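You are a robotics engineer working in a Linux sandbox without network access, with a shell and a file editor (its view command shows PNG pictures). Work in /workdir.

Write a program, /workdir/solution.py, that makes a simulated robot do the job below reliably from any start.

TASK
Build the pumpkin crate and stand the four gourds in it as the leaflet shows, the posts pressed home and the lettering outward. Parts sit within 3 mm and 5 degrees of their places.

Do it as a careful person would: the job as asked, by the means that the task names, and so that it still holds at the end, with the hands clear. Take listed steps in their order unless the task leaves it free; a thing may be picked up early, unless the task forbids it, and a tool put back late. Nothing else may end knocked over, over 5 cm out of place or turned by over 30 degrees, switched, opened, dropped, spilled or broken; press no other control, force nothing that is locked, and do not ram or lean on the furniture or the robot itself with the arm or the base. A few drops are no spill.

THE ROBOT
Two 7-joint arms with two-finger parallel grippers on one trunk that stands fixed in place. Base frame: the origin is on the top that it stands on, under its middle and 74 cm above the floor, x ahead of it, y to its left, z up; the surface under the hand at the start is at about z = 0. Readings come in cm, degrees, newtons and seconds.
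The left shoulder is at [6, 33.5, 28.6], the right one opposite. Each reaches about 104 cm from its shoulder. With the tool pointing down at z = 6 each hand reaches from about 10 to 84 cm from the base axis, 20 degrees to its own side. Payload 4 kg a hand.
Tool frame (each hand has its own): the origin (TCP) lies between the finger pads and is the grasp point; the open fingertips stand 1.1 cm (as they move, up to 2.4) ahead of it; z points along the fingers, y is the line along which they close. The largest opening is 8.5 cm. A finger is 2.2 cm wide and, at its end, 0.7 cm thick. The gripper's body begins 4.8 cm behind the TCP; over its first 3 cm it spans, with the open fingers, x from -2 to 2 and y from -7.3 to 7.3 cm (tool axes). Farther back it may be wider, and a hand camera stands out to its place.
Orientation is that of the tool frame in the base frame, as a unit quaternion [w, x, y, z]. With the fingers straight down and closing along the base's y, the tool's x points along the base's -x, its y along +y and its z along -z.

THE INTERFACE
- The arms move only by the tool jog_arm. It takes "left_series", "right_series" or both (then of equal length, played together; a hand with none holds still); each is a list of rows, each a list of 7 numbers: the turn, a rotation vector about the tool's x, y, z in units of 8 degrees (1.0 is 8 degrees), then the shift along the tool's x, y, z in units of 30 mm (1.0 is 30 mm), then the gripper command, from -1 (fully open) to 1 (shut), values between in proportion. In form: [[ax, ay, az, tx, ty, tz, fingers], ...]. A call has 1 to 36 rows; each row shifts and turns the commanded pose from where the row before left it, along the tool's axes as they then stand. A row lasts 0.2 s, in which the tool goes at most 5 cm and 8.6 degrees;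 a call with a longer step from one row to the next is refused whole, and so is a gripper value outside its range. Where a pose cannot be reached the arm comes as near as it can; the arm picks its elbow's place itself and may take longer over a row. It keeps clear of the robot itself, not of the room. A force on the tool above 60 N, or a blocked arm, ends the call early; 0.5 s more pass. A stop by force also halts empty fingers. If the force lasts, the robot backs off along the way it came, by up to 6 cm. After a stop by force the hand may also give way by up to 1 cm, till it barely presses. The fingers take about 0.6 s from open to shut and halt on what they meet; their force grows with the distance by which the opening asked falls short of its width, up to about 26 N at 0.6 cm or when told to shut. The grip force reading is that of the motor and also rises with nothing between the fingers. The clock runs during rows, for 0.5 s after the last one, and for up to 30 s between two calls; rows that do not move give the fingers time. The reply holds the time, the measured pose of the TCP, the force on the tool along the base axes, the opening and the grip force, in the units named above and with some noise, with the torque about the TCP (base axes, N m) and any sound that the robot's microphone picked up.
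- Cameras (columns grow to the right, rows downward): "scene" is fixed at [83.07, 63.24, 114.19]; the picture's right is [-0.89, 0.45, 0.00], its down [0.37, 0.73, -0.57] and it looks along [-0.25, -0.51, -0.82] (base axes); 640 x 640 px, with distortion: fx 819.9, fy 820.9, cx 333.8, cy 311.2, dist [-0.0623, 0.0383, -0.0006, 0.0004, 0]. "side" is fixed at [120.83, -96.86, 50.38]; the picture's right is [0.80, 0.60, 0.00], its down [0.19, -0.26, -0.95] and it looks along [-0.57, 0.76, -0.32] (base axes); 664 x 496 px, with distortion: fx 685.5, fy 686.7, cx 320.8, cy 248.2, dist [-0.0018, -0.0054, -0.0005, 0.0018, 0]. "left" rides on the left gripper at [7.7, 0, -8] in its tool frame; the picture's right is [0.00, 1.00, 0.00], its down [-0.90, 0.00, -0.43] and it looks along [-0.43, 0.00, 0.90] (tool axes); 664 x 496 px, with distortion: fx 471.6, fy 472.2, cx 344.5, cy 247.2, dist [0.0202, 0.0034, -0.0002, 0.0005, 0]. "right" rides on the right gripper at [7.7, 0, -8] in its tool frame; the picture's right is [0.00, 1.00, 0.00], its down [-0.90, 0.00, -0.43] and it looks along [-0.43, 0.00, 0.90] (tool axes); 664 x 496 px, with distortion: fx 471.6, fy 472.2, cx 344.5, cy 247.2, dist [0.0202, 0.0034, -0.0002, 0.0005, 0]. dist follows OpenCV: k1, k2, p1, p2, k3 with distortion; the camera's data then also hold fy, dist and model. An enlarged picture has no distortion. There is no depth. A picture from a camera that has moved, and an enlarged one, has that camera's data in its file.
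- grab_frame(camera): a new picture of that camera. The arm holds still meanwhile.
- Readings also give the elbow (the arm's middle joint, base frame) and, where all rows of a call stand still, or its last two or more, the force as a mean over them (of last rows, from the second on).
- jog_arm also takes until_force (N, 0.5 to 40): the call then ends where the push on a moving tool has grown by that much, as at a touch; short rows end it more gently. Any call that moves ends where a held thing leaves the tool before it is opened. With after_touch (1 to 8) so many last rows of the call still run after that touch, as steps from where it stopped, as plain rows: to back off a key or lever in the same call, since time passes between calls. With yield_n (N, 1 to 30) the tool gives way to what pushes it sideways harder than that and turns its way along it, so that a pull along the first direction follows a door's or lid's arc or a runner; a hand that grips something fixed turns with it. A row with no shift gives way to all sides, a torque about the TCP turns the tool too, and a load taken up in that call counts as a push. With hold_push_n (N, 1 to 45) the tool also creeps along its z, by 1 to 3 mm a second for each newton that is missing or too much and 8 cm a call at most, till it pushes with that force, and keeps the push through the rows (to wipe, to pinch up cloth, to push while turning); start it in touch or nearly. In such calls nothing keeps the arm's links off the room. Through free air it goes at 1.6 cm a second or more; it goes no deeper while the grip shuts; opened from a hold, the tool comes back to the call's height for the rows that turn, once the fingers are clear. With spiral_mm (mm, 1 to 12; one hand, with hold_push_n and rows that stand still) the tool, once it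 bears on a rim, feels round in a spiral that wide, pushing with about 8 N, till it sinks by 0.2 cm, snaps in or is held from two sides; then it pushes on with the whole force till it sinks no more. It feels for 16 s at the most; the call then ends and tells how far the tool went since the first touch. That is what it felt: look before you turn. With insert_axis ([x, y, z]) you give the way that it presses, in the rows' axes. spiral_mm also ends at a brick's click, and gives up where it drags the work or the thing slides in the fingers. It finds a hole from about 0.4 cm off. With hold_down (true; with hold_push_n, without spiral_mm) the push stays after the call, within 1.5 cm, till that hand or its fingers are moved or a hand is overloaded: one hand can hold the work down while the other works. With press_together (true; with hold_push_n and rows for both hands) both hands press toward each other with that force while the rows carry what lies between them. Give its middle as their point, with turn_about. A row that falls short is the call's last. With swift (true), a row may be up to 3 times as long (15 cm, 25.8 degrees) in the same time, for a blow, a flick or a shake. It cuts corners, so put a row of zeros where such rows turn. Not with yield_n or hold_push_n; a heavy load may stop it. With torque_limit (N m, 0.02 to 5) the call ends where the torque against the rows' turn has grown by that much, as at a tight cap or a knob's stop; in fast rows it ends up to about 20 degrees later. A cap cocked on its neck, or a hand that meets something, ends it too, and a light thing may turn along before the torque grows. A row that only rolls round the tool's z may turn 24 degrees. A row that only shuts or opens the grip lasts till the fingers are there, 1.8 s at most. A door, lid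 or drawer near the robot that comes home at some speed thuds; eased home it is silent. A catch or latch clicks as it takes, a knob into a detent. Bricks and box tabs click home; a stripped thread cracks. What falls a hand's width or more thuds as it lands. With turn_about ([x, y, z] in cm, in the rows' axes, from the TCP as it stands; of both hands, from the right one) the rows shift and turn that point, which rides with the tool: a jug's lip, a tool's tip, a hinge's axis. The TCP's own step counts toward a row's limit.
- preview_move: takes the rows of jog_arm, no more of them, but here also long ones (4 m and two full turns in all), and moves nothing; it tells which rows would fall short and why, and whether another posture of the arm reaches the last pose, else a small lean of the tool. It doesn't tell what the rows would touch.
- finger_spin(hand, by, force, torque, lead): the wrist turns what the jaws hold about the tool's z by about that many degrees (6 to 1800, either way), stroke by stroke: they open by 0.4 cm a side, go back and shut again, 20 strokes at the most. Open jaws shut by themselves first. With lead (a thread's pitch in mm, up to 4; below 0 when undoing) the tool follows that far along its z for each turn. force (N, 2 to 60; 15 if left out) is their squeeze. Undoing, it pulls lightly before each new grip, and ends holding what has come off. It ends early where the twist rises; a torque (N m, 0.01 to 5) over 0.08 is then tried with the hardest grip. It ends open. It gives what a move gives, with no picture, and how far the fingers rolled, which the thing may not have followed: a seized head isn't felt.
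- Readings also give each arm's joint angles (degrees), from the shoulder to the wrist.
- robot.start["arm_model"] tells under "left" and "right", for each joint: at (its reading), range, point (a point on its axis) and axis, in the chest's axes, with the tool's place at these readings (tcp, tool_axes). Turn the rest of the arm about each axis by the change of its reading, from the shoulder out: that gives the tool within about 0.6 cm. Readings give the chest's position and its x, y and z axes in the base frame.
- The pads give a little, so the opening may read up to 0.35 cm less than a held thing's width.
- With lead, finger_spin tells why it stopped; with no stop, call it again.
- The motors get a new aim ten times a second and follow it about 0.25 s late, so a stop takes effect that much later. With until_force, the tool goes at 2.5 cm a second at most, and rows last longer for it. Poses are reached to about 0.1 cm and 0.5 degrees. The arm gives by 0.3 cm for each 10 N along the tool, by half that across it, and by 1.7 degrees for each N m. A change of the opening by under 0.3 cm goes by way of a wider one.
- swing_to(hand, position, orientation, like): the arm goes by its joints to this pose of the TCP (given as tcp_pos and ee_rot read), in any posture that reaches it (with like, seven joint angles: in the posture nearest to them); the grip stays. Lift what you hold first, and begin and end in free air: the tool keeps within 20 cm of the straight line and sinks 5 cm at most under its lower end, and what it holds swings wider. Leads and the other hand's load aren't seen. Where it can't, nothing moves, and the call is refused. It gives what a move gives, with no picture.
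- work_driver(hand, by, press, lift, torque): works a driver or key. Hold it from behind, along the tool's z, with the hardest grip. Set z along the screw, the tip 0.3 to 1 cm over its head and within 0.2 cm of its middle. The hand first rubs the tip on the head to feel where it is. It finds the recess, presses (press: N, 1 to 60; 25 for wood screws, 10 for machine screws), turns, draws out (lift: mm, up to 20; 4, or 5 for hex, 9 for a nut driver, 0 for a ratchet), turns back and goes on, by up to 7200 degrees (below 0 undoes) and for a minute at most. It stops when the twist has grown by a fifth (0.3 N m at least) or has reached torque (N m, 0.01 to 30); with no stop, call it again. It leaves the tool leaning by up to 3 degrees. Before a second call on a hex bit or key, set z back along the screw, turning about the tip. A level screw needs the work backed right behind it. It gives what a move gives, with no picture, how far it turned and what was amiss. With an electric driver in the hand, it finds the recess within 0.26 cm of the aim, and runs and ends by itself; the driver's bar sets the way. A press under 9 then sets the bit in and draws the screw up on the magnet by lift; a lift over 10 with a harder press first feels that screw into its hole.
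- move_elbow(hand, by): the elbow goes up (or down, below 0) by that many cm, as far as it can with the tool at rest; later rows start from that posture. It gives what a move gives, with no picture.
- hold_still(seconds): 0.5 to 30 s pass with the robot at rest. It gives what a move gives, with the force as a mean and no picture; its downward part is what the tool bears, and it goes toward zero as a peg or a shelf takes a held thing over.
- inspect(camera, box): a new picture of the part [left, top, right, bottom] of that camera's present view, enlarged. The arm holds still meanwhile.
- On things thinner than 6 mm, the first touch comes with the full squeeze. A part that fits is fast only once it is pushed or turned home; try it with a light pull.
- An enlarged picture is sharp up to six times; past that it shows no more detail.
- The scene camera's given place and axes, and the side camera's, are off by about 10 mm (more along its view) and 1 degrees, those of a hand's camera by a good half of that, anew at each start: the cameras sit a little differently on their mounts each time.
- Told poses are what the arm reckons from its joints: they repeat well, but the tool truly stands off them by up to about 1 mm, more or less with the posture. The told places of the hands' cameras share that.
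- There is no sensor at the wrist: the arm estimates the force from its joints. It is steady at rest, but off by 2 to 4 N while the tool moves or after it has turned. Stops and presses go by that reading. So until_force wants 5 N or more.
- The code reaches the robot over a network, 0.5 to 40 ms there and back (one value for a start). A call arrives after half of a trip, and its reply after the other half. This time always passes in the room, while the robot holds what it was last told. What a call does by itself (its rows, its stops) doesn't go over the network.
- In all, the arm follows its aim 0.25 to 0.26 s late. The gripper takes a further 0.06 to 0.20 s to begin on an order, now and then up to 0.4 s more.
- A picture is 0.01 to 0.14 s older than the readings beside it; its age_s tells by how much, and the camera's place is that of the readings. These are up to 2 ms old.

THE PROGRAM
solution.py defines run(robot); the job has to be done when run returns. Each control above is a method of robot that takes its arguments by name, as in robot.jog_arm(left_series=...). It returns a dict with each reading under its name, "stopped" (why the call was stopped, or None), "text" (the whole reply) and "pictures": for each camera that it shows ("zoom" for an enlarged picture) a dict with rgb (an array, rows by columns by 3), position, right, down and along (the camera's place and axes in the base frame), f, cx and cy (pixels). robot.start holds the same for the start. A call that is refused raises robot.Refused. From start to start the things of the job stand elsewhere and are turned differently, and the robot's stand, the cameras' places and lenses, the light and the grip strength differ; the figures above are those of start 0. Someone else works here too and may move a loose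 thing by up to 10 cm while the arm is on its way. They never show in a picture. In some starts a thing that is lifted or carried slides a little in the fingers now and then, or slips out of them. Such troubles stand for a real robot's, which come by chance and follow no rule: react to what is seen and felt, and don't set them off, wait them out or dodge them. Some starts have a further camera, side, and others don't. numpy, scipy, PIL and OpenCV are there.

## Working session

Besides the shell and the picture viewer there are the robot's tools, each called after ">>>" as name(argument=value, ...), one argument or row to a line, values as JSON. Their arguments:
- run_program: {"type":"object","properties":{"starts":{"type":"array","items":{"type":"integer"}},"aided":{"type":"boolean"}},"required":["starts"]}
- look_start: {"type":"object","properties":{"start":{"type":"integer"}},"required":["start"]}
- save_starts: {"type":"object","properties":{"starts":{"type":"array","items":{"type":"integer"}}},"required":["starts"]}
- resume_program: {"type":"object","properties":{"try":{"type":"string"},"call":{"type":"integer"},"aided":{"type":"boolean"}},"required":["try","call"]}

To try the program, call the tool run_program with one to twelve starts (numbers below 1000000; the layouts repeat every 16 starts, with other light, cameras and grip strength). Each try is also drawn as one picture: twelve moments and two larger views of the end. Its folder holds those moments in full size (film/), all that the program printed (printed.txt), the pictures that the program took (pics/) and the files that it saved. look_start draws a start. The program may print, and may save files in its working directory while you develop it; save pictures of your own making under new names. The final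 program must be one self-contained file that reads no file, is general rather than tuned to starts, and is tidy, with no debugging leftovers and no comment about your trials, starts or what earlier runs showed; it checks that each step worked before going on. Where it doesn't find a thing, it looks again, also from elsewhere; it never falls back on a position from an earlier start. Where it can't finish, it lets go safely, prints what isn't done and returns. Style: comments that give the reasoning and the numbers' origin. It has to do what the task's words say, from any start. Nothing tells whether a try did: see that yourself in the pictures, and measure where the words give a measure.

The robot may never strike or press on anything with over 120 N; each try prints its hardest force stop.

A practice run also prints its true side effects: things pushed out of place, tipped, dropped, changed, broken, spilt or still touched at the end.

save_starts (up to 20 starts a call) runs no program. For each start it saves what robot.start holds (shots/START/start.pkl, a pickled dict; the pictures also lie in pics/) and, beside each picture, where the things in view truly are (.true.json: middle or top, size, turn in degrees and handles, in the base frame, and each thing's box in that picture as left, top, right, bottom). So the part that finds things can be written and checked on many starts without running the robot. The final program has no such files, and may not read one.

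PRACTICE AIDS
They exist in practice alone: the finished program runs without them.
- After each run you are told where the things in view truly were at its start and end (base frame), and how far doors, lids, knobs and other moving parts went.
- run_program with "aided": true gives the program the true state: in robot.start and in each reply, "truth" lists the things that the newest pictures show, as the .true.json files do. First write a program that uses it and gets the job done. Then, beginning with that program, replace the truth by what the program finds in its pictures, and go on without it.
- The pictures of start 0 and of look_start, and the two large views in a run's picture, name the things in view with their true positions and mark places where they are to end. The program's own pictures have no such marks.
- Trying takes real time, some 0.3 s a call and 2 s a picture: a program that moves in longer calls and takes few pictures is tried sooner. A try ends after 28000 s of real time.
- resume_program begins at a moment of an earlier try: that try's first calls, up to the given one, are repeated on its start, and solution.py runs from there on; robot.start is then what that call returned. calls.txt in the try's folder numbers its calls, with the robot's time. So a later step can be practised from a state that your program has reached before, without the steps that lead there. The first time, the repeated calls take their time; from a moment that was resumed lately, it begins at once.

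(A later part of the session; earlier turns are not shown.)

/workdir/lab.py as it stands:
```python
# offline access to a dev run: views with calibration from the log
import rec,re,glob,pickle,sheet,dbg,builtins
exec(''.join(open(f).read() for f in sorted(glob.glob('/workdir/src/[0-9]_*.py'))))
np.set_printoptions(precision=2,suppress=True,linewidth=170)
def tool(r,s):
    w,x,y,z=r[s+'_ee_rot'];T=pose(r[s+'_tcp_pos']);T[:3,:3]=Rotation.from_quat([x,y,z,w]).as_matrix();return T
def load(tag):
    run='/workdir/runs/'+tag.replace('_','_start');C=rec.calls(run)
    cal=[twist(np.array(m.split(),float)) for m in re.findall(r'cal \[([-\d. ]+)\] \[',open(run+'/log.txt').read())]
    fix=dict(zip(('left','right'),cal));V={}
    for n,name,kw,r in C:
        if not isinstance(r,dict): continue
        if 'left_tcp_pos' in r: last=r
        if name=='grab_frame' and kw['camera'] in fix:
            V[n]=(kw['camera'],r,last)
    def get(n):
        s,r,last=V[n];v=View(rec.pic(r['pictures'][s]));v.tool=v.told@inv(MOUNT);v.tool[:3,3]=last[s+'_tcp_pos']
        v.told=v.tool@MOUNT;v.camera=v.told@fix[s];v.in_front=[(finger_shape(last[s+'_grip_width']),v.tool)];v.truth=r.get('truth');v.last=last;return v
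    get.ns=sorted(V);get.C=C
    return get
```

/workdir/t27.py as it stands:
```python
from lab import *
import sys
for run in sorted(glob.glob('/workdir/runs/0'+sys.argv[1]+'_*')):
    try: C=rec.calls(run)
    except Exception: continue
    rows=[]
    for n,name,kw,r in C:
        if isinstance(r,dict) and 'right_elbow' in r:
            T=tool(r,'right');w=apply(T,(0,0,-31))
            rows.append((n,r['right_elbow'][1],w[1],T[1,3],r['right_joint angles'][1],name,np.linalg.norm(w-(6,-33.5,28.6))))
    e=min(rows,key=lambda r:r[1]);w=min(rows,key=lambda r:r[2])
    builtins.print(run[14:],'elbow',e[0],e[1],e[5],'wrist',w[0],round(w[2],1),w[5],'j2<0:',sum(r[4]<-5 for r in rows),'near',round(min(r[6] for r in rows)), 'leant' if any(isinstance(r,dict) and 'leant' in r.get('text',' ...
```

>>> run_program(
  starts=[312,313,314,315,316,317,318,319,320,321,322,323],
)

```text
start 312: the program ran to its end; ended at 754 s after 424 calls; force stops 0; side effects: none; picture: runs/029_start312/film.png
truly, at the start (base frame, cm): crate floor middle [47.9, -10.1, 0.9], turned 96.0 degrees; plain slat middle [64.3, -34.6, 2.0], turned 96.0 degrees; lettered slat middle [54.3, -35.7, 2.0], turned 96.0 degrees; crate end panel middle [44.4, -36.7, 3.5], turned 96.0 degrees; plain slat middle [59.3, -35.1, 2.0], turned 96.0 degrees; lettered slat middle [49.3, -36.2, 2.0], turned 96.0 degrees; crate end panel middle [39.4, -37.2, 3.5], turned 96.0 degrees; resin gourd middle [50.3, 15.3, 6.0], turned 85.0 degrees; resin gourd middle [51.1, 24.3, 6.0], turned 155.0 degrees; resin gourd middle [41.9, 16.1, 6.0], turned -135.0 degrees; resin gourd middle [42.6, 25.0, 6.0], turned -65.0 degrees; grooved corner post middle [64.8, 14.2, 4.6], turned 85.0 degrees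; grooved corner post middle [65.5, 23.1, 4.6], turned 85.0 degrees; grooved corner post middle [58.3, 14.7, 4.6], turned 85.0 degrees; grooved corner post middle [59.1, 23.7, 4.6], turned 85.0 degrees; slotted slat board middle [51.8, -35.9, 0.8], turned 96.0 degrees
truly, at the end (base frame, cm): crate floor middle [47.8, -9.9, 0.9], turned 96.0 degrees; plain slat middle [42.1, -10.5, 3.3], turned 96.0 degrees; lettered slat middle [42.1, -10.5, 6.3], turned -84.0 degrees; crate end panel middle [46.8, -0.2, 4.8], turned -174.0 degrees; plain slat middle [53.6, -9.2, 3.3], turned 96.0 degrees; lettered slat middle [53.6, -9.2, 6.3], turned 96.0 degrees; crate end panel middle [49.0, -19.6, 4.8], turned -174.0 degrees; resin gourd middle [45.6, -14.4, 5.5], turned 91.0 degrees; resin gourd middle [51.0, -13.9, 5.5], turned 161.0 degrees; resin gourd middle [44.7, -5.9, 5.5], turned -129.0 degrees; resin gourd middle [50.0, -5.3, 5.5], turned -29.0 degrees; grooved corner post middle [52.5, 0.5, 4.6], turned 96.0 degrees; grooved corner post middle [41.0, -0.8, 4.6], turned 96.0 degrees; grooved corner post middle [54.7, -18.9, 4.6], turned 96.0 degrees; grooved corner post middle [43.2, -20.2, 4.6], turned 96.0 degrees; slotted slat board middle [51.6, -35.9, 0.8], turned 96.0 degrees
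Done: the crate is built and the gourds stand in it.

start 313: the program ran to its end; ended at 747 s after 417 calls; force stops 0; side effects: none; picture: runs/029_start313/film.png
truly, at the start (base frame, cm): crate floor middle [47.9, -2.9, 0.9], turned 94.0 degrees; plain slat middle [62.9, -28.9, 2.0], turned 87.0 degrees; lettered slat middle [52.9, -28.3, 2.0], turned 87.0 degrees; crate end panel middle [42.9, -27.8, 3.5], turned 87.0 degrees; plain slat middle [57.9, -28.6, 2.0], turned 87.0 degrees; lettered slat middle [47.9, -28.0, 2.0], turned 87.0 degrees; crate end panel middle [37.9, -27.5, 3.5], turned 87.0 degrees; resin gourd middle [50.6, 19.9, 6.0], turned 97.0 degrees; resin gourd middle [49.6, 28.9, 6.0], turned 167.0 degrees; resin gourd middle [42.2, 19.0, 6.0], turned -123.0 degrees; resin gourd middle [41.0, 27.9, 6.0], turned -53.0 degrees; grooved corner post middle [65.0, 21.7, 4.6], turned 97.0 degrees; grooved corner post middle [63.9, 30.6, 4.6], turned 97.0 degrees; grooved corner post middle [58.5, 20.9, 4.6], turned 97.0 degrees; grooved corner post middle [57.5, 29.8, 4.6], turned 97.0 degrees; slotted slat board middle [50.4, -28.2, 0.8], turned 87.0 degrees
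truly, at the end (base frame, cm): crate floor middle [47.9, -2.6, 0.9], turned 95.0 degrees; plain slat middle [42.2, -3.1, 3.3], turned 95.0 degrees; lettered slat middle [42.1, -3.1, 6.3], turned -85.0 degrees; crate end panel middle [47.1, 7.1, 4.8], turned -176.0 degrees; plain slat middle [53.7, -2.2, 3.3], turned 94.0 degrees; lettered slat middle [53.7, -2.1, 6.3], turned 95.0 degrees; crate end panel middle [48.7, -12.4, 4.8], turned -175.0 degrees; resin gourd middle [45.6, -7.2, 5.5], turned 101.0 degrees; resin gourd middle [51.0, -6.7, 5.5], turned -159.0 degrees; resin gourd middle [45.0, 1.4, 5.5], turned -119.0 degrees; resin gourd middle [50.2, 1.8, 5.5], turned -48.0 degrees; grooved corner post middle [52.9, 7.6, 4.6], turned 94.0 degrees; grooved corner post middle [41.4, 6.7, 4.6], turned 94.0 degrees; grooved corner post middle [54.5, -12.0, 4.6], turned 95.0 degrees; grooved corner post middle [42.9, -12.9, 4.6], turned 95.0 degrees; slotted slat board middle [50.4, -28.2, 0.8], turned 87.0 degrees
Done: the crate is built and the gourds stand in it.

start 314: the program ran to its end; ended at 751 s after 420 calls; force stops 0; side effects: none; picture: runs/029_start314/film.png
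truly, at the start (base frame, cm): crate floor middle [42.7, -5.5, 0.9], turned 96.0 degrees; plain slat middle [59.2, -35.9, 2.0], turned 89.0 degrees; lettered slat middle [49.2, -35.6, 2.0], turned 89.0 degrees; crate end panel middle [39.2, -35.4, 3.5], turned 89.0 degrees; plain slat middle [54.2, -35.7, 2.0], turned 89.0 degrees; lettered slat middle [44.2, -35.5, 2.0], turned 89.0 degrees; crate end panel middle [34.2, -35.3, 3.5], turned 89.0 degrees; resin gourd middle [43.9, 14.7, 6.0], turned 87.0 degrees; resin gourd middle [44.5, 23.7, 6.0], turned 157.0 degrees; resin gourd middle [35.5, 15.3, 6.0], turned -133.0 degrees; resin gourd middle [36.0, 24.3, 6.0], turned -63.0 degrees; grooved corner post middle [58.4, 13.9, 4.6], turned 87.0 degrees; grooved corner post middle [58.9, 22.9, 4.6], turned 87.0 degrees; grooved corner post middle [51.9, 14.3, 4.6], turned 87.0 degrees; grooved corner post middle [52.4, 23.3, 4.6], turned 87.0 degrees; crate post board middle [46.7, 19.1, 0.9], turned 87.0 degrees
truly, at the end (base frame, cm): crate floor middle [42.5, -5.2, 0.9], turned 96.0 degrees; plain slat middle [36.7, -5.8, 3.3], turned 96.0 degrees; lettered slat middle [36.8, -5.7, 6.3], turned -84.0 degrees; crate end panel middle [41.5, 4.5, 4.8], turned -174.0 degrees; plain slat middle [48.3, -4.5, 3.3], turned 96.0 degrees; lettered slat middle [48.3, -4.5, 6.3], turned 96.0 degrees; crate end panel middle [43.6, -14.9, 4.8], turned -174.0 degrees; resin gourd middle [40.3, -9.7, 5.5], turned 90.0 degrees; resin gourd middle [45.7, -9.2, 5.5], turned -168.0 degrees; resin gourd middle [39.4, -1.2, 5.5], turned -127.0 degrees; resin gourd middle [44.7, -0.5, 5.5], turned -57.0 degrees; grooved corner post middle [47.3, 5.2, 4.6], turned 96.0 degrees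; grooved corner post middle [35.7, 4.0, 4.6], turned 96.0 degrees; grooved corner post middle [49.4, -14.3, 4.6], turned 96.0 degrees; grooved corner post middle [37.8, -15.5, 4.6], turned 96.0 degrees; slotted slat board middle [46.7, -35.6, 0.8], turned 89.0 degrees
Done: the crate is built and the gourds stand in it.

start 315: the program ran to its end; ended at 775 s after 442 calls; force stops 0; side effects: none; picture: runs/029_start315/film.png
truly, at the start (base frame, cm): crate floor middle [45.2, 10.1, 0.9], turned 106.0 degrees; plain slat middle [64.2, -19.5, 2.0], turned 89.0 degrees; lettered slat middle [54.2, -19.3, 2.0], turned 89.0 degrees; crate end panel middle [44.2, -19.1, 3.5], turned 89.0 degrees; plain slat middle [59.2, -19.4, 2.0], turned 89.0 degrees; lettered slat middle [49.2, -19.2, 2.0], turned 89.0 degrees; crate end panel middle [39.2, -18.9, 3.5], turned 89.0 degrees; resin gourd middle [49.7, 30.4, 6.0], turned 92.0 degrees; resin gourd middle [49.3, 39.4, 6.0], turned 162.0 degrees; resin gourd middle [41.2, 30.1, 6.0], turned -128.0 degrees; resin gourd middle [40.8, 39.1, 6.0], turned -58.0 degrees; grooved corner post middle [64.1, 31.0, 4.6], turned 92.0 degrees; grooved corner post middle [63.8, 40.0, 4.6], turned 92.0 degrees; grooved corner post middle [57.6, 30.8, 4.6], turned 92.0 degrees; grooved corner post middle [57.3, 39.7, 4.6], turned 92.0 degrees; slotted slat board middle [51.7, -19.2, 0.8], turned 89.0 degrees
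truly, at the end (base frame, cm): crate floor middle [44.9, 10.4, 0.9], turned 106.0 degrees; plain slat middle [39.4, 8.9, 3.3], turned 106.0 degrees; lettered slat middle [39.4, 8.9, 6.3], turned -74.0 degrees; crate end panel middle [42.2, 19.9, 4.8], turned -164.0 degrees; plain slat middle [50.5, 12.1, 3.3], turned 106.0 degrees; lettered slat middle [50.5, 12.1, 6.3], turned 106.0 degrees; crate end panel middle [47.7, 1.0, 4.8], turned -164.0 degrees; resin gourd middle [43.5, 5.5, 5.5], turned 109.0 degrees; resin gourd middle [48.8, 7.0, 5.5], turned 179.0 degrees; resin gourd middle [41.3, 13.8, 5.5], turned -111.0 degrees; resin gourd middle [46.3, 15.3, 5.5], turned -41.0 degrees; grooved corner post middle [47.8, 21.5, 4.6], turned 106.0 degrees; grooved corner post middle [36.6, 18.2, 4.6], turned 106.0 degrees; grooved corner post middle [53.2, 2.6, 4.6], turned 107.0 degrees; grooved corner post middle [42.1, -0.6, 4.6], turned 106.0 degrees; crate post board middle [52.0, 35.0, 0.9], turned 93.0 degrees
Done: the crate is built and the gourds stand in it.

start 316: the program ran to its end; ended at 1027 s after 515 calls; force stops 0; side effects: none; picture: runs/029_start316/film.png
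truly, at the start (base frame, cm): crate floor middle [46.5, -3.9, 0.9], turned 66.0 degrees; plain slat middle [62.7, -31.6, 2.0], turned 86.0 degrees; lettered slat middle [52.8, -30.8, 2.0], turned 86.0 degrees; crate end panel middle [42.8, -30.0, 3.5], turned 86.0 degrees; plain slat middle [57.7, -31.2, 2.0], turned 86.0 degrees; lettered slat middle [47.8, -30.4, 2.0], turned 86.0 degrees; crate end panel middle [37.8, -29.7, 3.5], turned 86.0 degrees; resin gourd middle [48.5, 20.0, 6.0], turned 90.0 degrees; resin gourd middle [48.5, 29.0, 6.0], turned 160.0 degrees; resin gourd middle [40.0, 20.0, 6.0], turned -130.0 degrees; resin gourd middle [40.0, 29.0, 6.0], turned -60.0 degrees; grooved corner post middle [63.0, 20.0, 4.6], turned 90.0 degrees; grooved corner post middle [63.0, 29.0, 4.6], turned 90.0 degrees; grooved corner post middle [56.5, 20.0, 4.6], turned 90.0 degrees; grooved corner post middle [56.5, 29.0, 4.6], turned 90.0 degrees; slotted slat board middle [50.3, -30.6, 0.8], turned 86.0 degrees
truly, at the end (base frame, cm): crate floor middle [46.5, -3.8, 0.9], turned 66.0 degrees; plain slat middle [41.3, -1.5, 3.3], turned 66.0 degrees; lettered slat middle [41.3, -1.4, 6.3], turned -114.0 degrees; crate end panel middle [50.5, 5.2, 4.8], turned 156.0 degrees; plain slat middle [51.9, -6.2, 3.3], turned 66.0 degrees; lettered slat middle [51.9, -6.1, 6.3], turned 66.0 degrees; crate end panel middle [42.6, -12.8, 4.8], turned 156.0 degrees; resin gourd middle [42.4, -6.6, 5.5], turned 67.0 degrees; resin gourd middle [47.4, -8.9, 5.5], turned 134.0 degrees; resin gourd middle [45.8, 1.2, 5.5], turned -154.0 degrees; resin gourd middle [50.6, -0.9, 5.5], turned -84.0 degrees; grooved corner post middle [55.8, 2.8, 4.6], turned 66.0 degrees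; grooved corner post middle [45.2, 7.5, 4.6], turned 66.0 degrees; grooved corner post middle [47.9, -15.1, 4.6], turned 66.0 degrees; grooved corner post middle [37.3, -10.4, 4.6], turned 66.0 degrees; slotted slat board middle [50.2, -30.6, 0.8], turned 86.0 degrees
Setback: the right arm was stopped in row 8 (right hand): the held thing left the tool; the commanded pose is now the measured one
Done: the crate is built and the gourds stand in it.

start 317: the program ran to its end; ended at 802 s after 452 calls; force stops 0; side effects: none; picture: runs/029_start317/film.png
truly, at the start (base frame, cm): crate floor middle [48.2, 2.6, 0.9], turned 90.0 degrees; plain slat middle [63.0, -25.3, 2.0], turned 94.0 degrees; lettered slat middle [53.0, -26.0, 2.0], turned 94.0 degrees; crate end panel middle [43.0, -26.8, 3.5], turned 94.0 degrees; plain slat middle [58.0, -25.7, 2.0], turned 94.0 degrees; lettered slat middle [48.0, -26.4, 2.0], turned 94.0 degrees; crate end panel middle [38.0, -27.1, 3.5], turned 94.0 degrees; resin gourd middle [48.5, 25.0, 6.0], turned 90.0 degrees; resin gourd middle [48.5, 34.0, 6.0], turned 160.0 degrees; resin gourd middle [40.0, 25.0, 6.0], turned -130.0 degrees; resin gourd middle [40.0, 34.0, 6.0], turned -60.0 degrees; grooved corner post middle [63.0, 25.0, 4.6], turned 90.0 degrees; grooved corner post middle [63.0, 34.0, 4.6], turned 90.0 degrees; grooved corner post middle [56.5, 25.0, 4.6], turned 90.0 degrees; grooved corner post middle [56.5, 34.0, 4.6], turned 90.0 degrees; crate post board middle [51.0, 29.5, 0.9], turned 90.0 degrees
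truly, at the end (base frame, cm): crate floor middle [48.2, 3.1, 0.9], turned 90.0 degrees; plain slat middle [42.4, 3.2, 3.3], turned 90.0 degrees; lettered slat middle [42.4, 3.1, 6.3], turned -90.0 degrees; crate end panel middle [48.2, 13.0, 4.8], turned 180.0 degrees; plain slat middle [54.0, 3.2, 3.3], turned 90.0 degrees; lettered slat middle [54.1, 3.2, 6.3], turned 90.0 degrees; crate end panel middle [48.3, -6.7, 4.8], turned 180.0 degrees; resin gourd middle [45.5, -1.2, 5.5], turned 91.0 degrees; resin gourd middle [51.0, -1.2, 5.5], turned 159.0 degrees; resin gourd middle [45.5, 7.4, 5.5], turned -130.0 degrees; resin gourd middle [50.9, 7.5, 5.5], turned -60.0 degrees; grooved corner post middle [54.0, 12.9, 4.6], turned 90.0 degrees; grooved corner post middle [42.4, 12.9, 4.6], turned 90.0 degrees; grooved corner post middle [54.0, -6.7, 4.6], turned 90.0 degrees; grooved corner post middle [42.4, -6.7, 4.6], turned 90.0 degrees; crate post board middle [51.0, 29.4, 0.9], turned 90.0 degrees
Setback: the left arm was stopped in row 8 (left hand): the held thing left the tool; the commanded pose is now the measured one
Done: the crate is built and the gourds stand in it.

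start 318: the program ran to its end; ended at 1561 s after 692 calls; force stops 0; side effects: none; picture: runs/029_start318/film.png
truly, at the start (base frame, cm): crate floor middle [44.4, 0.6, 0.9], turned 78.0 degrees; plain slat middle [63.1, -26.2, 2.0], turned 89.0 degrees; lettered slat middle [53.1, -26.1, 2.0], turned 89.0 degrees; crate end panel middle [43.1, -25.9, 3.5], turned 89.0 degrees; plain slat middle [58.1, -26.2, 2.0], turned 89.0 degrees; lettered slat middle [48.1, -26.0, 2.0], turned 89.0 degrees; crate end panel middle [38.1, -25.8, 3.5], turned 89.0 degrees; resin gourd middle [51.7, 24.8, 6.0], turned 90.0 degrees; resin gourd middle [51.7, 33.9, 6.0], turned 160.0 degrees; resin gourd middle [43.2, 24.9, 6.0], turned -130.0 degrees; resin gourd middle [43.2, 33.9, 6.0], turned -60.0 degrees; grooved corner post middle [66.2, 24.8, 4.6], turned 90.0 degrees; grooved corner post middle [66.2, 33.8, 4.6], turned 90.0 degrees; grooved corner post middle [59.7, 24.8, 4.6], turned 90.0 degrees; grooved corner post middle [59.7, 33.8, 4.6], turned 90.0 degrees; slotted slat board middle [50.6, -26.0, 0.8], turned 89.0 degrees
truly, at the end (base frame, cm): crate floor middle [44.5, 0.9, 0.9], turned 78.0 degrees; plain slat middle [38.8, 2.2, 3.3], turned 79.0 degrees; lettered slat middle [38.8, 2.2, 6.3], turned -102.0 degrees; crate end panel middle [46.5, 10.5, 4.8], turned 168.0 degrees; plain slat middle [50.2, -0.2, 3.3], turned 78.0 degrees; lettered slat middle [50.2, -0.2, 6.3], turned 78.0 degrees; crate end panel middle [42.5, -8.7, 4.8], turned 168.0 degrees; resin gourd middle [41.0, -2.7, 5.5], turned 81.0 degrees; resin gourd middle [46.3, -3.9, 5.5], turned 148.0 degrees; resin gourd middle [42.8, 5.6, 5.5], turned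 -142.0 degrees; resin gourd middle [48.0, 4.7, 5.5], turned -72.0 degrees; grooved corner post middle [52.2, 9.4, 4.6], turned 78.0 degrees; grooved corner post middle [40.8, 11.7, 4.6], turned 78.0 degrees; grooved corner post middle [48.2, -9.8, 4.6], turned 78.0 degrees; grooved corner post middle [36.8, -7.5, 4.6], turned 78.0 degrees; crate post board middle [54.2, 29.4, 0.9], turned 90.0 degrees
Setback: the left arm was stopped in row 8 (left hand): the held thing left the tool; the commanded pose is now the measured one
Setback: the right arm was stopped in row 9 (right hand): the held thing left the tool; the commanded pose is now the measured one
Setback: the right arm was stopped in row 7 (right hand): the held thing left the tool; the commanded pose is now the measured one
Done: the crate is built and the gourds stand in it.

start 319: the program ran to its end; ended at 1004 s after 515 calls; force stops 0; side effects: none; picture: runs/029_start319/film.png
truly, at the start (base frame, cm): crate floor middle [46.7, -3.2, 0.9], turned 98.0 degrees; plain slat middle [63.5, -32.9, 2.0], turned 81.0 degrees; lettered slat middle [53.6, -31.4, 2.0], turned 81.0 degrees; crate end panel middle [43.7, -29.9, 3.5], turned 81.0 degrees; plain slat middle [58.6, -32.1, 2.0], turned 81.0 degrees; lettered slat middle [48.7, -30.6, 2.0], turned 81.0 degrees; crate end panel middle [38.8, -29.1, 3.5], turned 81.0 degrees; resin gourd middle [50.4, 19.5, 6.0], turned 85.0 degrees; resin gourd middle [51.2, 28.5, 6.0], turned 155.0 degrees; resin gourd middle [42.0, 20.2, 6.0], turned -135.0 degrees; resin gourd middle [42.7, 29.2, 6.0], turned -65.0 degrees; grooved corner post middle [64.9, 18.3, 4.6], turned 85.0 degrees; grooved corner post middle [65.6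, 27.3, 4.6], turned 85.0 degrees; grooved corner post middle [58.4, 18.9, 4.6], turned 85.0 degrees; grooved corner post middle [59.1, 27.8, 4.6], turned 85.0 degrees; slotted slat board middle [51.1, -31.0, 0.8], turned 81.0 degrees
truly, at the end (base frame, cm): crate floor middle [46.7, -3.1, 0.9], turned 98.0 degrees; plain slat middle [40.9, -3.9, 3.3], turned 98.0 degrees; lettered slat middle [40.9, -3.8, 6.3], turned -82.0 degrees; crate end panel middle [45.4, 6.6, 4.8], turned -172.0 degrees; plain slat middle [52.4, -2.4, 3.3], turned 97.0 degrees; lettered slat middle [52.5, -2.3, 6.3], turned 97.0 degrees; crate end panel middle [48.0, -12.8, 4.8], turned -172.0 degrees; resin gourd middle [44.6, -7.7, 5.5], turned 93.0 degrees; resin gourd middle [50.0, -7.1, 5.5], turned 163.0 degrees; resin gourd middle [43.4, 0.8, 5.5], turned -127.0 degrees; resin gourd middle [48.7, 1.6, 5.5], turned -57.0 degrees; grooved corner post middle [51.1, 7.4, 4.6], turned 97.0 degrees; grooved corner post middle [39.6, 5.8, 4.6], turned 97.0 degrees; grooved corner post middle [53.7, -12.1, 4.6], turned 98.0 degrees; grooved corner post middle [42.2, -13.6, 4.6], turned 98.0 degrees; slotted slat board middle [51.1, -31.0, 0.8], turned 81.0 degrees
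Setback: the right arm was stopped in row 8 (right hand): the held thing left the tool; the commanded pose is now the measured one
Done: the crate is built and the gourds stand in it.

start 320: the program ran to its end; ended at 855 s after 473 calls; force stops 0; side effects: none; picture: runs/029_start320/film.png
truly, at the start (base frame, cm): crate floor middle [47.4, -0.5, 0.9], turned 83.0 degrees; plain slat middle [64.3, -31.2, 2.0], turned 80.0 degrees; lettered slat middle [54.5, -29.5, 2.0], turned 80.0 degrees; crate end panel middle [44.6, -27.8, 3.5], turned 80.0 degrees; plain slat middle [59.4, -30.4, 2.0], turned 80.0 degrees; lettered slat middle [49.6, -28.7, 2.0], turned 80.0 degrees; crate end panel middle [39.7, -27.0, 3.5], turned 80.0 degrees; resin gourd middle [50.7, 20.4, 6.0], turned 87.0 degrees; resin gourd middle [51.2, 29.4, 6.0], turned 157.0 degrees; resin gourd middle [42.2, 20.9, 6.0], turned -133.0 degrees; resin gourd middle [42.7, 29.9, 6.0], turned -63.0 degrees; grooved corner post middle [65.2, 19.6, 4.6], turned 87.0 degrees; grooved corner post middle [65.7, 28.6, 4.6], turned 87.0 degrees; grooved corner post middle [58.7, 19.9, 4.6], turned 87.0 degrees; grooved corner post middle [59.2, 28.9, 4.6], turned 87.0 degrees; slotted slat board middle [52.0, -29.1, 0.8], turned 80.0 degrees
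truly, at the end (base frame, cm): crate floor middle [47.4, -0.2, 0.9], turned 83.0 degrees; plain slat middle [41.7, 0.6, 3.3], turned 83.0 degrees; lettered slat middle [41.7, 0.6, 6.3], turned -98.0 degrees; crate end panel middle [48.8, 9.5, 4.8], turned 173.0 degrees; plain slat middle [53.2, -1.0, 3.3], turned 83.0 degrees; lettered slat middle [53.2, -0.9, 6.3], turned 82.0 degrees; crate end panel middle [46.2, -9.9, 4.8], turned 173.0 degrees; resin gourd middle [44.2, -4.1, 5.5], turned 79.0 degrees; resin gourd middle [49.6, -4.8, 5.5], turned 149.0 degrees; resin gourd middle [45.3, 4.4, 5.5], turned -141.0 degrees; resin gourd middle [50.7, 3.8, 5.5], turned -71.0 degrees; grooved corner post middle [54.5, 8.8, 4.6], turned 82.0 degrees; grooved corner post middle [43.0, 10.3, 4.6], turned 83.0 degrees; grooved corner post middle [51.9, -10.7, 4.6], turned 82.0 degrees; grooved corner post middle [40.4, -9.1, 4.6], turned 82.0 degrees; slotted slat board middle [51.9, -29.1, 0.8], turned 80.0 degrees
Setback: the orange gourd is not between the fingers
Done: the crate is built and the gourds stand in it.

start 321: the program ran to its end; ended at 737 s after 417 calls; force stops 0; side effects: none; picture: runs/029_start321/film.png
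truly, at the start (base frame, cm): crate floor middle [46.2, -0.5, 0.9], turned 102.0 degrees; plain slat middle [63.6, -26.4, 2.0], turned 91.0 degrees; lettered slat middle [53.6, -26.6, 2.0], turned 91.0 degrees; crate end panel middle [43.6, -26.8, 3.5], turned 91.0 degrees; plain slat middle [58.6, -26.5, 2.0], turned 91.0 degrees; lettered slat middle [48.6, -26.7, 2.0], turned 91.0 degrees; crate end panel middle [38.6, -26.8, 3.5], turned 91.0 degrees; resin gourd middle [48.5, 20.0, 6.0], turned 90.0 degrees; resin gourd middle [48.5, 29.0, 6.0], turned 160.0 degrees; resin gourd middle [40.0, 20.0, 6.0], turned -130.0 degrees; resin gourd middle [40.0, 29.0, 6.0], turned -60.0 degrees; grooved corner post middle [63.0, 20.0, 4.6], turned 90.0 degrees; grooved corner post middle [63.0, 29.0, 4.6], turned 90.0 degrees; grooved corner post middle [56.5, 20.0, 4.6], turned 90.0 degrees; grooved corner post middle [56.5, 29.0, 4.6], turned 90.0 degrees; slotted slat board middle [51.1, -26.6, 0.8], turned 91.0 degrees
truly, at the end (base frame, cm): crate floor middle [46.0, -0.3, 0.9], turned 102.0 degrees; plain slat middle [40.3, -1.5, 3.3], turned 103.0 degrees; lettered slat middle [40.3, -1.5, 6.3], turned -78.0 degrees; crate end panel middle [44.0, 9.3, 4.8], turned -168.0 degrees; plain slat middle [51.7, 1.0, 3.3], turned 102.0 degrees; lettered slat middle [51.7, 1.0, 6.3], turned 102.0 degrees; crate end panel middle [48.1, -9.9, 4.8], turned -168.0 degrees; resin gourd middle [44.3, -5.0, 5.5], turned 103.0 degrees; resin gourd middle [49.6, -3.9, 5.5], turned 173.0 degrees; resin gourd middle [42.5, 3.3, 5.5], turned -118.0 degrees; resin gourd middle [47.6, 4.5, 5.5], turned -47.0 degrees; grooved corner post middle [49.6, 10.5, 4.6], turned 102.0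 degrees; grooved corner post middle [38.3, 8.1, 4.6], turned 102.0 degrees; grooved corner post middle [53.8, -8.6, 4.6], turned 103.0 degrees; grooved corner post middle [42.4, -11.1, 4.6], turned 102.0 degrees; slotted slat board middle [51.1, -26.6, 0.8], turned 91.0 degrees
Done: the crate is built and the gourds stand in it.

start 322: the program ran to its end; ended at 754 s after 428 calls; force stops 0; side effects: none; picture: runs/029_start322/film.png
truly, at the start (base frame, cm): crate floor middle [43.0, -5.2, 0.9], turned 81.0 degrees; plain slat middle [58.1, -31.3, 2.0], turned 90.0 degrees; lettered slat middle [48.1, -31.2, 2.0], turned 90.0 degrees; crate end panel middle [38.1, -31.2, 3.5], turned 90.0 degrees; plain slat middle [53.1, -31.2, 2.0], turned 90.0 degrees; lettered slat middle [43.1, -31.2, 2.0], turned 90.0 degrees; crate end panel middle [33.1, -31.2, 3.5], turned 90.0 degrees; resin gourd middle [44.4, 19.6, 6.0], turned 90.0 degrees; resin gourd middle [44.4, 28.6, 6.0], turned 160.0 degrees; resin gourd middle [35.9, 19.6, 6.0], turned -130.0 degrees; resin gourd middle [35.8, 28.6, 6.0], turned -60.0 degrees; grooved corner post middle [58.9, 19.7, 4.6], turned 90.0 degrees; grooved corner post middle [58.8, 28.7, 4.6], turned 90.0 degrees; grooved corner post middle [52.4, 19.7, 4.6], turned 90.0 degrees; grooved corner post middle [52.3, 28.7, 4.6], turned 90.0 degrees; slotted slat board middle [45.6, -31.2, 0.8], turned 90.0 degrees
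truly, at the end (base frame, cm): crate floor middle [43.0, -4.2, 0.9], turned 82.0 degrees; plain slat middle [37.3, -3.3, 3.3], turned 82.0 degrees; lettered slat middle [37.3, -3.3, 6.3], turned -99.0 degrees; crate end panel middle [44.4, 5.5, 4.8], turned 172.0 degrees; plain slat middle [48.7, -5.0, 3.3], turned 81.0 degrees; lettered slat middle [48.7, -5.0, 6.3], turned 82.0 degrees; crate end panel middle [41.6, -13.9, 4.8], turned 172.0 degrees; resin gourd middle [39.7, -8.1, 5.5], turned 82.0 degrees; resin gourd middle [45.1, -8.9, 5.5], turned 153.0 degrees; resin gourd middle [41.0, 0.4, 5.5], turned -138.0 degrees; resin gourd middle [46.2, -0.3, 5.5], turned -68.0 degrees; grooved corner post middle [50.2, 4.6, 4.6], turned 81.0 degrees; grooved corner post middle [38.7, 6.3, 4.6], turned 82.0 degrees; grooved corner post middle [47.3, -14.7, 4.6], turned 82.0 degrees; grooved corner post middle [35.8, -13.0, 4.6], turned 81.0 degrees; slotted slat board middle [45.6, -31.2, 0.8], turned 90.0 degrees
Done: the crate is built and the gourds stand in it.

start 323: the program ran to its end; ended at 819 s after 454 calls; force stops 0; side effects: none; picture: runs/029_start323/film.png
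truly, at the start (base frame, cm): crate floor middle [47.9, 0.3, 0.9], turned 88.0 degrees; plain slat middle [63.7, -34.3, 2.0], turned 72.0 degrees; lettered slat middle [54.2, -31.2, 2.0], turned 72.0 degrees; crate end panel middle [44.7, -28.1, 3.5], turned 72.0 degrees; plain slat middle [58.9, -32.7, 2.0], turned 72.0 degrees; lettered slat middle [49.4, -29.6, 2.0], turned 72.0 degrees; crate end panel middle [39.9, -26.6, 3.5], turned 72.0 degrees; resin gourd middle [48.7, 20.5, 6.0], turned 98.0 degrees; resin gourd middle [47.5, 29.4, 6.0], turned 168.0 degrees; resin gourd middle [40.3, 19.4, 6.0], turned -122.0 degrees; resin gourd middle [39.1, 28.3, 6.0], turned -52.0 degrees; grooved corner post middle [63.1, 22.4, 4.6], turned 98.0 degrees; grooved corner post middle [61.9, 31.3, 4.6], turned 98.0 degrees; grooved corner post middle [56.6, 21.6, 4.6], turned 98.0 degrees; grooved corner post middle [55.4, 30.5, 4.6], turned 98.0 degrees; crate post board middle [50.6, 25.3, 0.9], turned 98.0 degrees
truly, at the end (base frame, cm): crate floor middle [48.0, 0.6, 0.9], turned 88.0 degrees; plain slat middle [42.2, 0.8, 3.3], turned 88.0 degrees; lettered slat middle [42.2, 0.8, 6.3], turned -92.0 degrees; crate end panel middle [48.3, 10.4, 4.8], turned 178.0 degrees; plain slat middle [53.8, 0.5, 3.3], turned 88.0 degrees; lettered slat middle [53.8, 0.5, 6.3], turned 88.0 degrees; crate end panel middle [47.7, -9.2, 4.8], turned 178.0 degrees; resin gourd middle [45.2, -3.6, 5.5], turned 96.0 degrees; resin gourd middle [50.6, -3.7, 5.5], turned 163.0 degrees; resin gourd middle [45.5, 5.1, 5.5], turned -124.0 degrees; resin gourd middle [50.8, 4.9, 5.5], turned -54.0 degrees; grooved corner post middle [54.1, 10.2, 4.6], turned 88.0 degrees; grooved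 corner post middle [42.5, 10.6, 4.6], turned 88.0 degrees; grooved corner post middle [53.5, -9.3, 4.6], turned 88.0 degrees; grooved corner post middle [41.9, -9.0, 4.6], turned 88.0 degrees; slotted slat board middle [51.8, -30.4, 0.8], turned 72.0 degrees
Setback: the green gourd is not between the fingers
Done: the crate is built and the gourds stand in it.
```

```bash
cd /workdir; python t27.py 29; for s in 316 318 319; do echo == $s; sed 's/np.float64(\([^)]*\))/\1/g' runs/029_start$s/log.txt | grep -e Setback -e LOCATE -e TAKE -e ASIDE -e TURN -e DRAG -e WALL -e BLOCKED -e pressed -e "find crate" | cut -c1-150 | awk '/Setback/{f=1} f'; done; echo; grep -e " crate \[" -e POST -e WALL -e lower runs/029_start322/log.txt | head -24 | cut -c1-120
```

```text
029_start312 elbow 0 -52.08 start wrist 16 -48.0 jog_arm j2<0: 0 near 34 
029_start313 elbow 266 -41.6 jog_arm wrist 2 -48.2 swing_to j2<0: 0 near 33 
029_start314 elbow 265 -53.19 jog_arm wrist 61 -48.1 jog_arm j2<0: 1 near 29 
029_start315 elbow 37 -37.81 jog_arm wrist 345 -48.0 swing_to j2<0: 0 near 37 
029_start316 elbow 0 -43.91 start wrist 373 -49.9 swing_to j2<0: 2 near 28 
029_start317 elbow 300 -40.69 jog_arm wrist 355 -48.1 swing_to j2<0: 0 near 33 
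029_start318 elbow 337 -39.6 swing_to wrist 563 -48.1 swing_to j2<0: 2 near 27 
029_start319 elbow 249 -42.41 swing_to wrist 249 -51.5 swing_to j2<0: 0 near 34 
029_start320 elbow 275 -40.51 jog_arm wrist 338 -48.1 swing_to j2<0: 0 near 35 
029_start321 elbow 260 -40.8 jog_arm wrist 36 -48.1 swing_to j2<0: 0 near 34 
029_start322 elbow 271 -49.7 jog_arm wrist 334 -48.1 swing_to j2<0: 0 near 28 
029_start323 elbow 273 -40.62 jog_arm wrist 38 -48.1 jog_arm j2<0: 0 near 35 
== 316
[300] Setback: the right arm was stopped in row 8 (right hand): the held thing left the tool; the commanded pose is now the measured one
[322]    LOCATE teal slat [ 47.71 -30.4   12.18] at [ 50.27 -30.22   1.77] tilt 90 0.95 657
[323]    TAKE [ 0.   -2.25  1.5 ] lean 90 3 tool [ 50.28 -30.21   4.03] [79.95  0.    0.14  0.  ]
[334]    TURN 1.0 90.0 [ 55.04 -10.36  26.1 ] [-70.    -0.    -0.05   0.  ]
[358]    ASIDE [ 49.22 -30.65   1.52] 0.1 0.022576316244132144 0.6 [-0.4 -1.9 -1.1]
[380]    LOCATE teal slat [ 49.22 -30.66   3.02] at [ 49.17 -30.67   2.97] tilt 1 0.9 754
[381] WALL teal slat [ 0.  -5.8  3. ]
== 318
[46] Setback: the left arm was stopped in row 8 (left hand): the held thing left the tool; the commanded pose is now the measured one
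[66]    LOCATE post [59.55 24.97 16.91] at [59.5  24.82  5.11] tilt 1 0.78 968
[150] WALL end panel [ 9.8 -0.   0. ]
[182] WALL end panel [-9.8  0.   0. ]
[214] WALL slat [0.  5.8 0. ]
[246] WALL slat [ 0.  -5.8  0. ]
[259] Setback: the right arm was stopped in row 9 (right hand): the held thing left the tool; the commanded pose is now the measured one
[279]    LOCATE slat [ 58.29 -12.48  12.24] at [ 58.46 -20.48   1.78] tilt 89 0.92 546
[289]    LOCATE slat [ 58.46 -20.48   1.78] at [ 58.45 -20.48   1.8 ] tilt 89 0.89 675
[290]    TAKE [0.   2.25 1.5 ] lean 90 3 tool [ 58.48 -20.47   4.06] [95.56  0.    0.14  0.  ]
[301]    TURN 1.0 -89.99999999999999 [ 55.02 -10.31  26.07] [-70.    -0.    -0.05   0.  ]
[323]    ASIDE [ 59.41 -26.29  11.14] 0.4 9.643478313247078 0.0 [ 0.  -0.2 -0.1]
[344]    LOCATE slat [ 59.41 -26.28  12.64] at [ 61.24 -26.41   1.78] tilt 88 0.91 564
[345]    TAKE [0.   2.25 1.5 ] lean 90 3 tool [ 61.33 -26.41   4.04] [88.58  0.   -0.12  0.  ]
[356]    TURN 1.0 -89.99999999999999 [ 55.04 -10.35  26.06] [-70.    -0.     0.04   0.  ]
[380]    ASIDE [ 59.39 -26.35   1.46] 0.1 -0.037349790497742674 0.6 [ 0.4 -0.6  0.1]
[402]    LOCATE slat [ 59.4  -26.35   2.96] at [ 59.34 -26.4    2.94] tilt 0 0.92 718
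[403] WALL slat [ 0.  -5.8  0. ]
[436] WALL teal slat [0.  5.8 3. ]
[470] WALL teal slat [ 0.  -5.8  3. ]
[482] Setback: the right arm was stopped in row 7 (right hand): the held thing left the tool; the commanded pose is now the measured one
[504]    LOCATE teal slat [ 47.98 -26.06  12.11] at [ 49.08 -25.94   1.77] tilt 91 0.96 595
[505]    TAKE [ 0.   -2.25  1.5 ] lean 90 3 tool [ 49.03 -25.93   4.02] [89.15 -0.    0.02  0.  ]
[516]    TURN 1.0 90.0 [ 55.04 -10.35  26.07] [-70.    -0.    -0.02   0.  ]
[540]    ASIDE [ 49.3  -26.06   1.34] 0.1 -0.15555776439006053 0.6 [-0.4 -0.4 -0.1]
[562]    LOCATE teal slat [ 49.3  -26.05   2.84] at [ 49.24 -26.09   2.94] tilt 1 0.95 799
[563] WALL teal slat [ 0.  -5.8  3. ]
== 319
[234] Setback: the right arm was stopped in row 8 (right hand): the held thing left the tool; the commanded pose is now the measured one
[256]    LOCATE slat [ 58.53 -32.21  12.23] at [ 59.63 -32.2    1.82] tilt 91 0.95 780
[257]    TAKE [0.   2.25 1.5 ] lean 90 3 tool [ 59.58 -32.19   4.08] [81.46 -0.    0.14  0.  ]
[268]    TURN -1.0 90.0 [ 55.03 -10.33  26.02] [-70.    -0.    -0.24   0.  ]
[292]    ASIDE [ 60.03 -32.24   1.42] 0.2 -0.07927770671216372 0.6 [0.8 1.2 1.1]
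[314]    LOCATE slat [ 60.03 -32.24   2.92] at [ 60.02 -32.23   2.92] tilt 0 0.92 700
[315] WALL slat [ 0.  -5.8  0. ]
[351] WALL teal slat [0.  5.8 3. ]
[386] WALL teal slat [ 0.  -5.8  3. ]

[4]    find crate [43.06 -4.94  1.59 -0.46 -0.01 80.53] 0.93 175
[22]    find crate [43.5  -5.19  1.66  0.12  0.03 81.41] 1.0 239
[37] POST [-9.8 -5.8] 0
[51]    crate [-0.01 -0.06  0.  ] 0.98 196
[53]    crate [-0. -0. -0.] 0.95 300
[57]     lower [-0.01 -0.01  0.01  0.09  0.12  0.01] [-1.  -0.3  1.5] True snap
[60]    crate [-0.01 -0.02 -0.06] 0.91 310
[60] POST [-9.8  5.8] 0
[73]    crate [-0.04  0.01  0.08] 0.99 151
[75]    crate [ 0.01  0.   -0.03] 0.95 232
[77]     lower [ 0.    0.01  0.03  0.01 -0.11  0.03] [-1.3 -0.7  0.4] True snap
[80]    crate [-0.    0.02 -0.03] 0.95 235
[80] POST [ 9.8 -5.8] 0
[93]    crate [ 0.04 -0.01  0.04] 0.98 244
[95]    crate [ 0.01 -0.01 -0.01] 0.96 348
[97]     lower [ 0.04 -0.04  1.05  0.    0.12 -0.19] [-1.3  1.1  0.7] True 
[100]    crate [-0.02 -0.01 -0.02] 0.92 108
[102]     lower [-0.03  0.03 -0.03  0.01  0.   -0.17] [ 0.  -0.6 -0.5] True snap
[105]    crate [0.01 0.02 0.02] 0.95 335
[105] POST [9.8 5.8] 0
[118]    crate [-0.   -0.02 -0.02] 1.0 138
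[120]    crate [-0.    0.    0.01] 0.97 212
[122]     lower [-0.01 -0.01 -0.01 -0.09 -0.24  0.27] [1.2 0.  0.7] True snap
[125]    crate [0.01 0.01 0.05] 0.89 214
```

View /workdir/runs/029_start318/film.png

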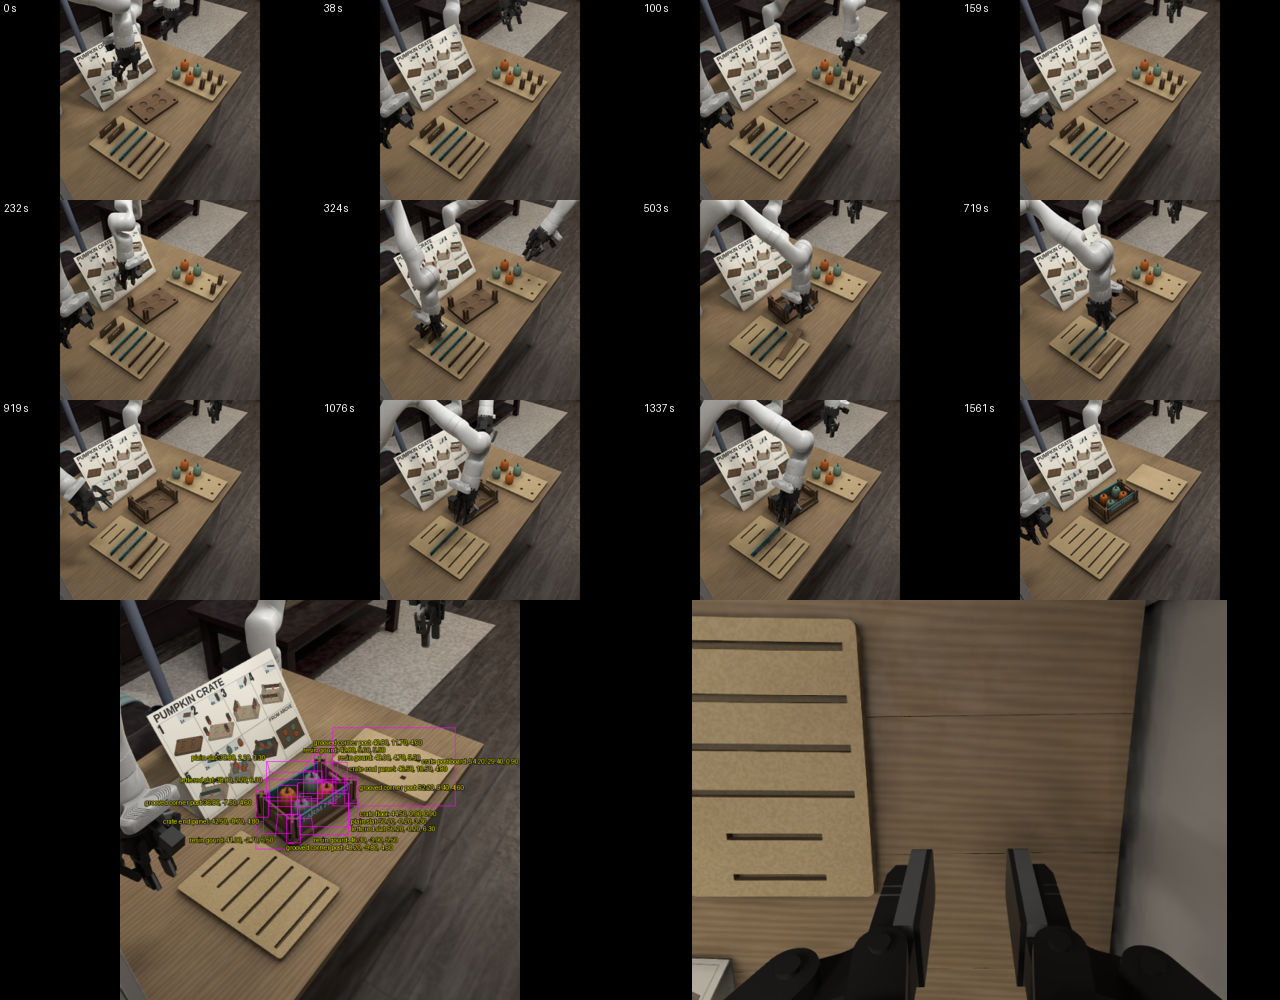

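```bash
cd /workdir && cat build.sh && ./build.sh final && python3 -m py_compile solution.py && wc -l solution.py && awk 'length>116' solution.py | wc -l && grep -n -i -E "#D|debug|trial|start [0-9]|run [0-9]|earlier run|pickle|open\(|imwrite|truth|dev\b" solution.py | head -30
```

```text
#!/bin/sh
cd /workdir
if [ "$1" = final ]; then cat src/[0-9]_*.py | grep -v '#D$' > solution.py; else cat src/[0-9]_*.py "$@" dev.py > solution.py; fi
python -m py_compile solution.py && wc -l solution.py
2320 solution.py
2320 solution.py
0
```

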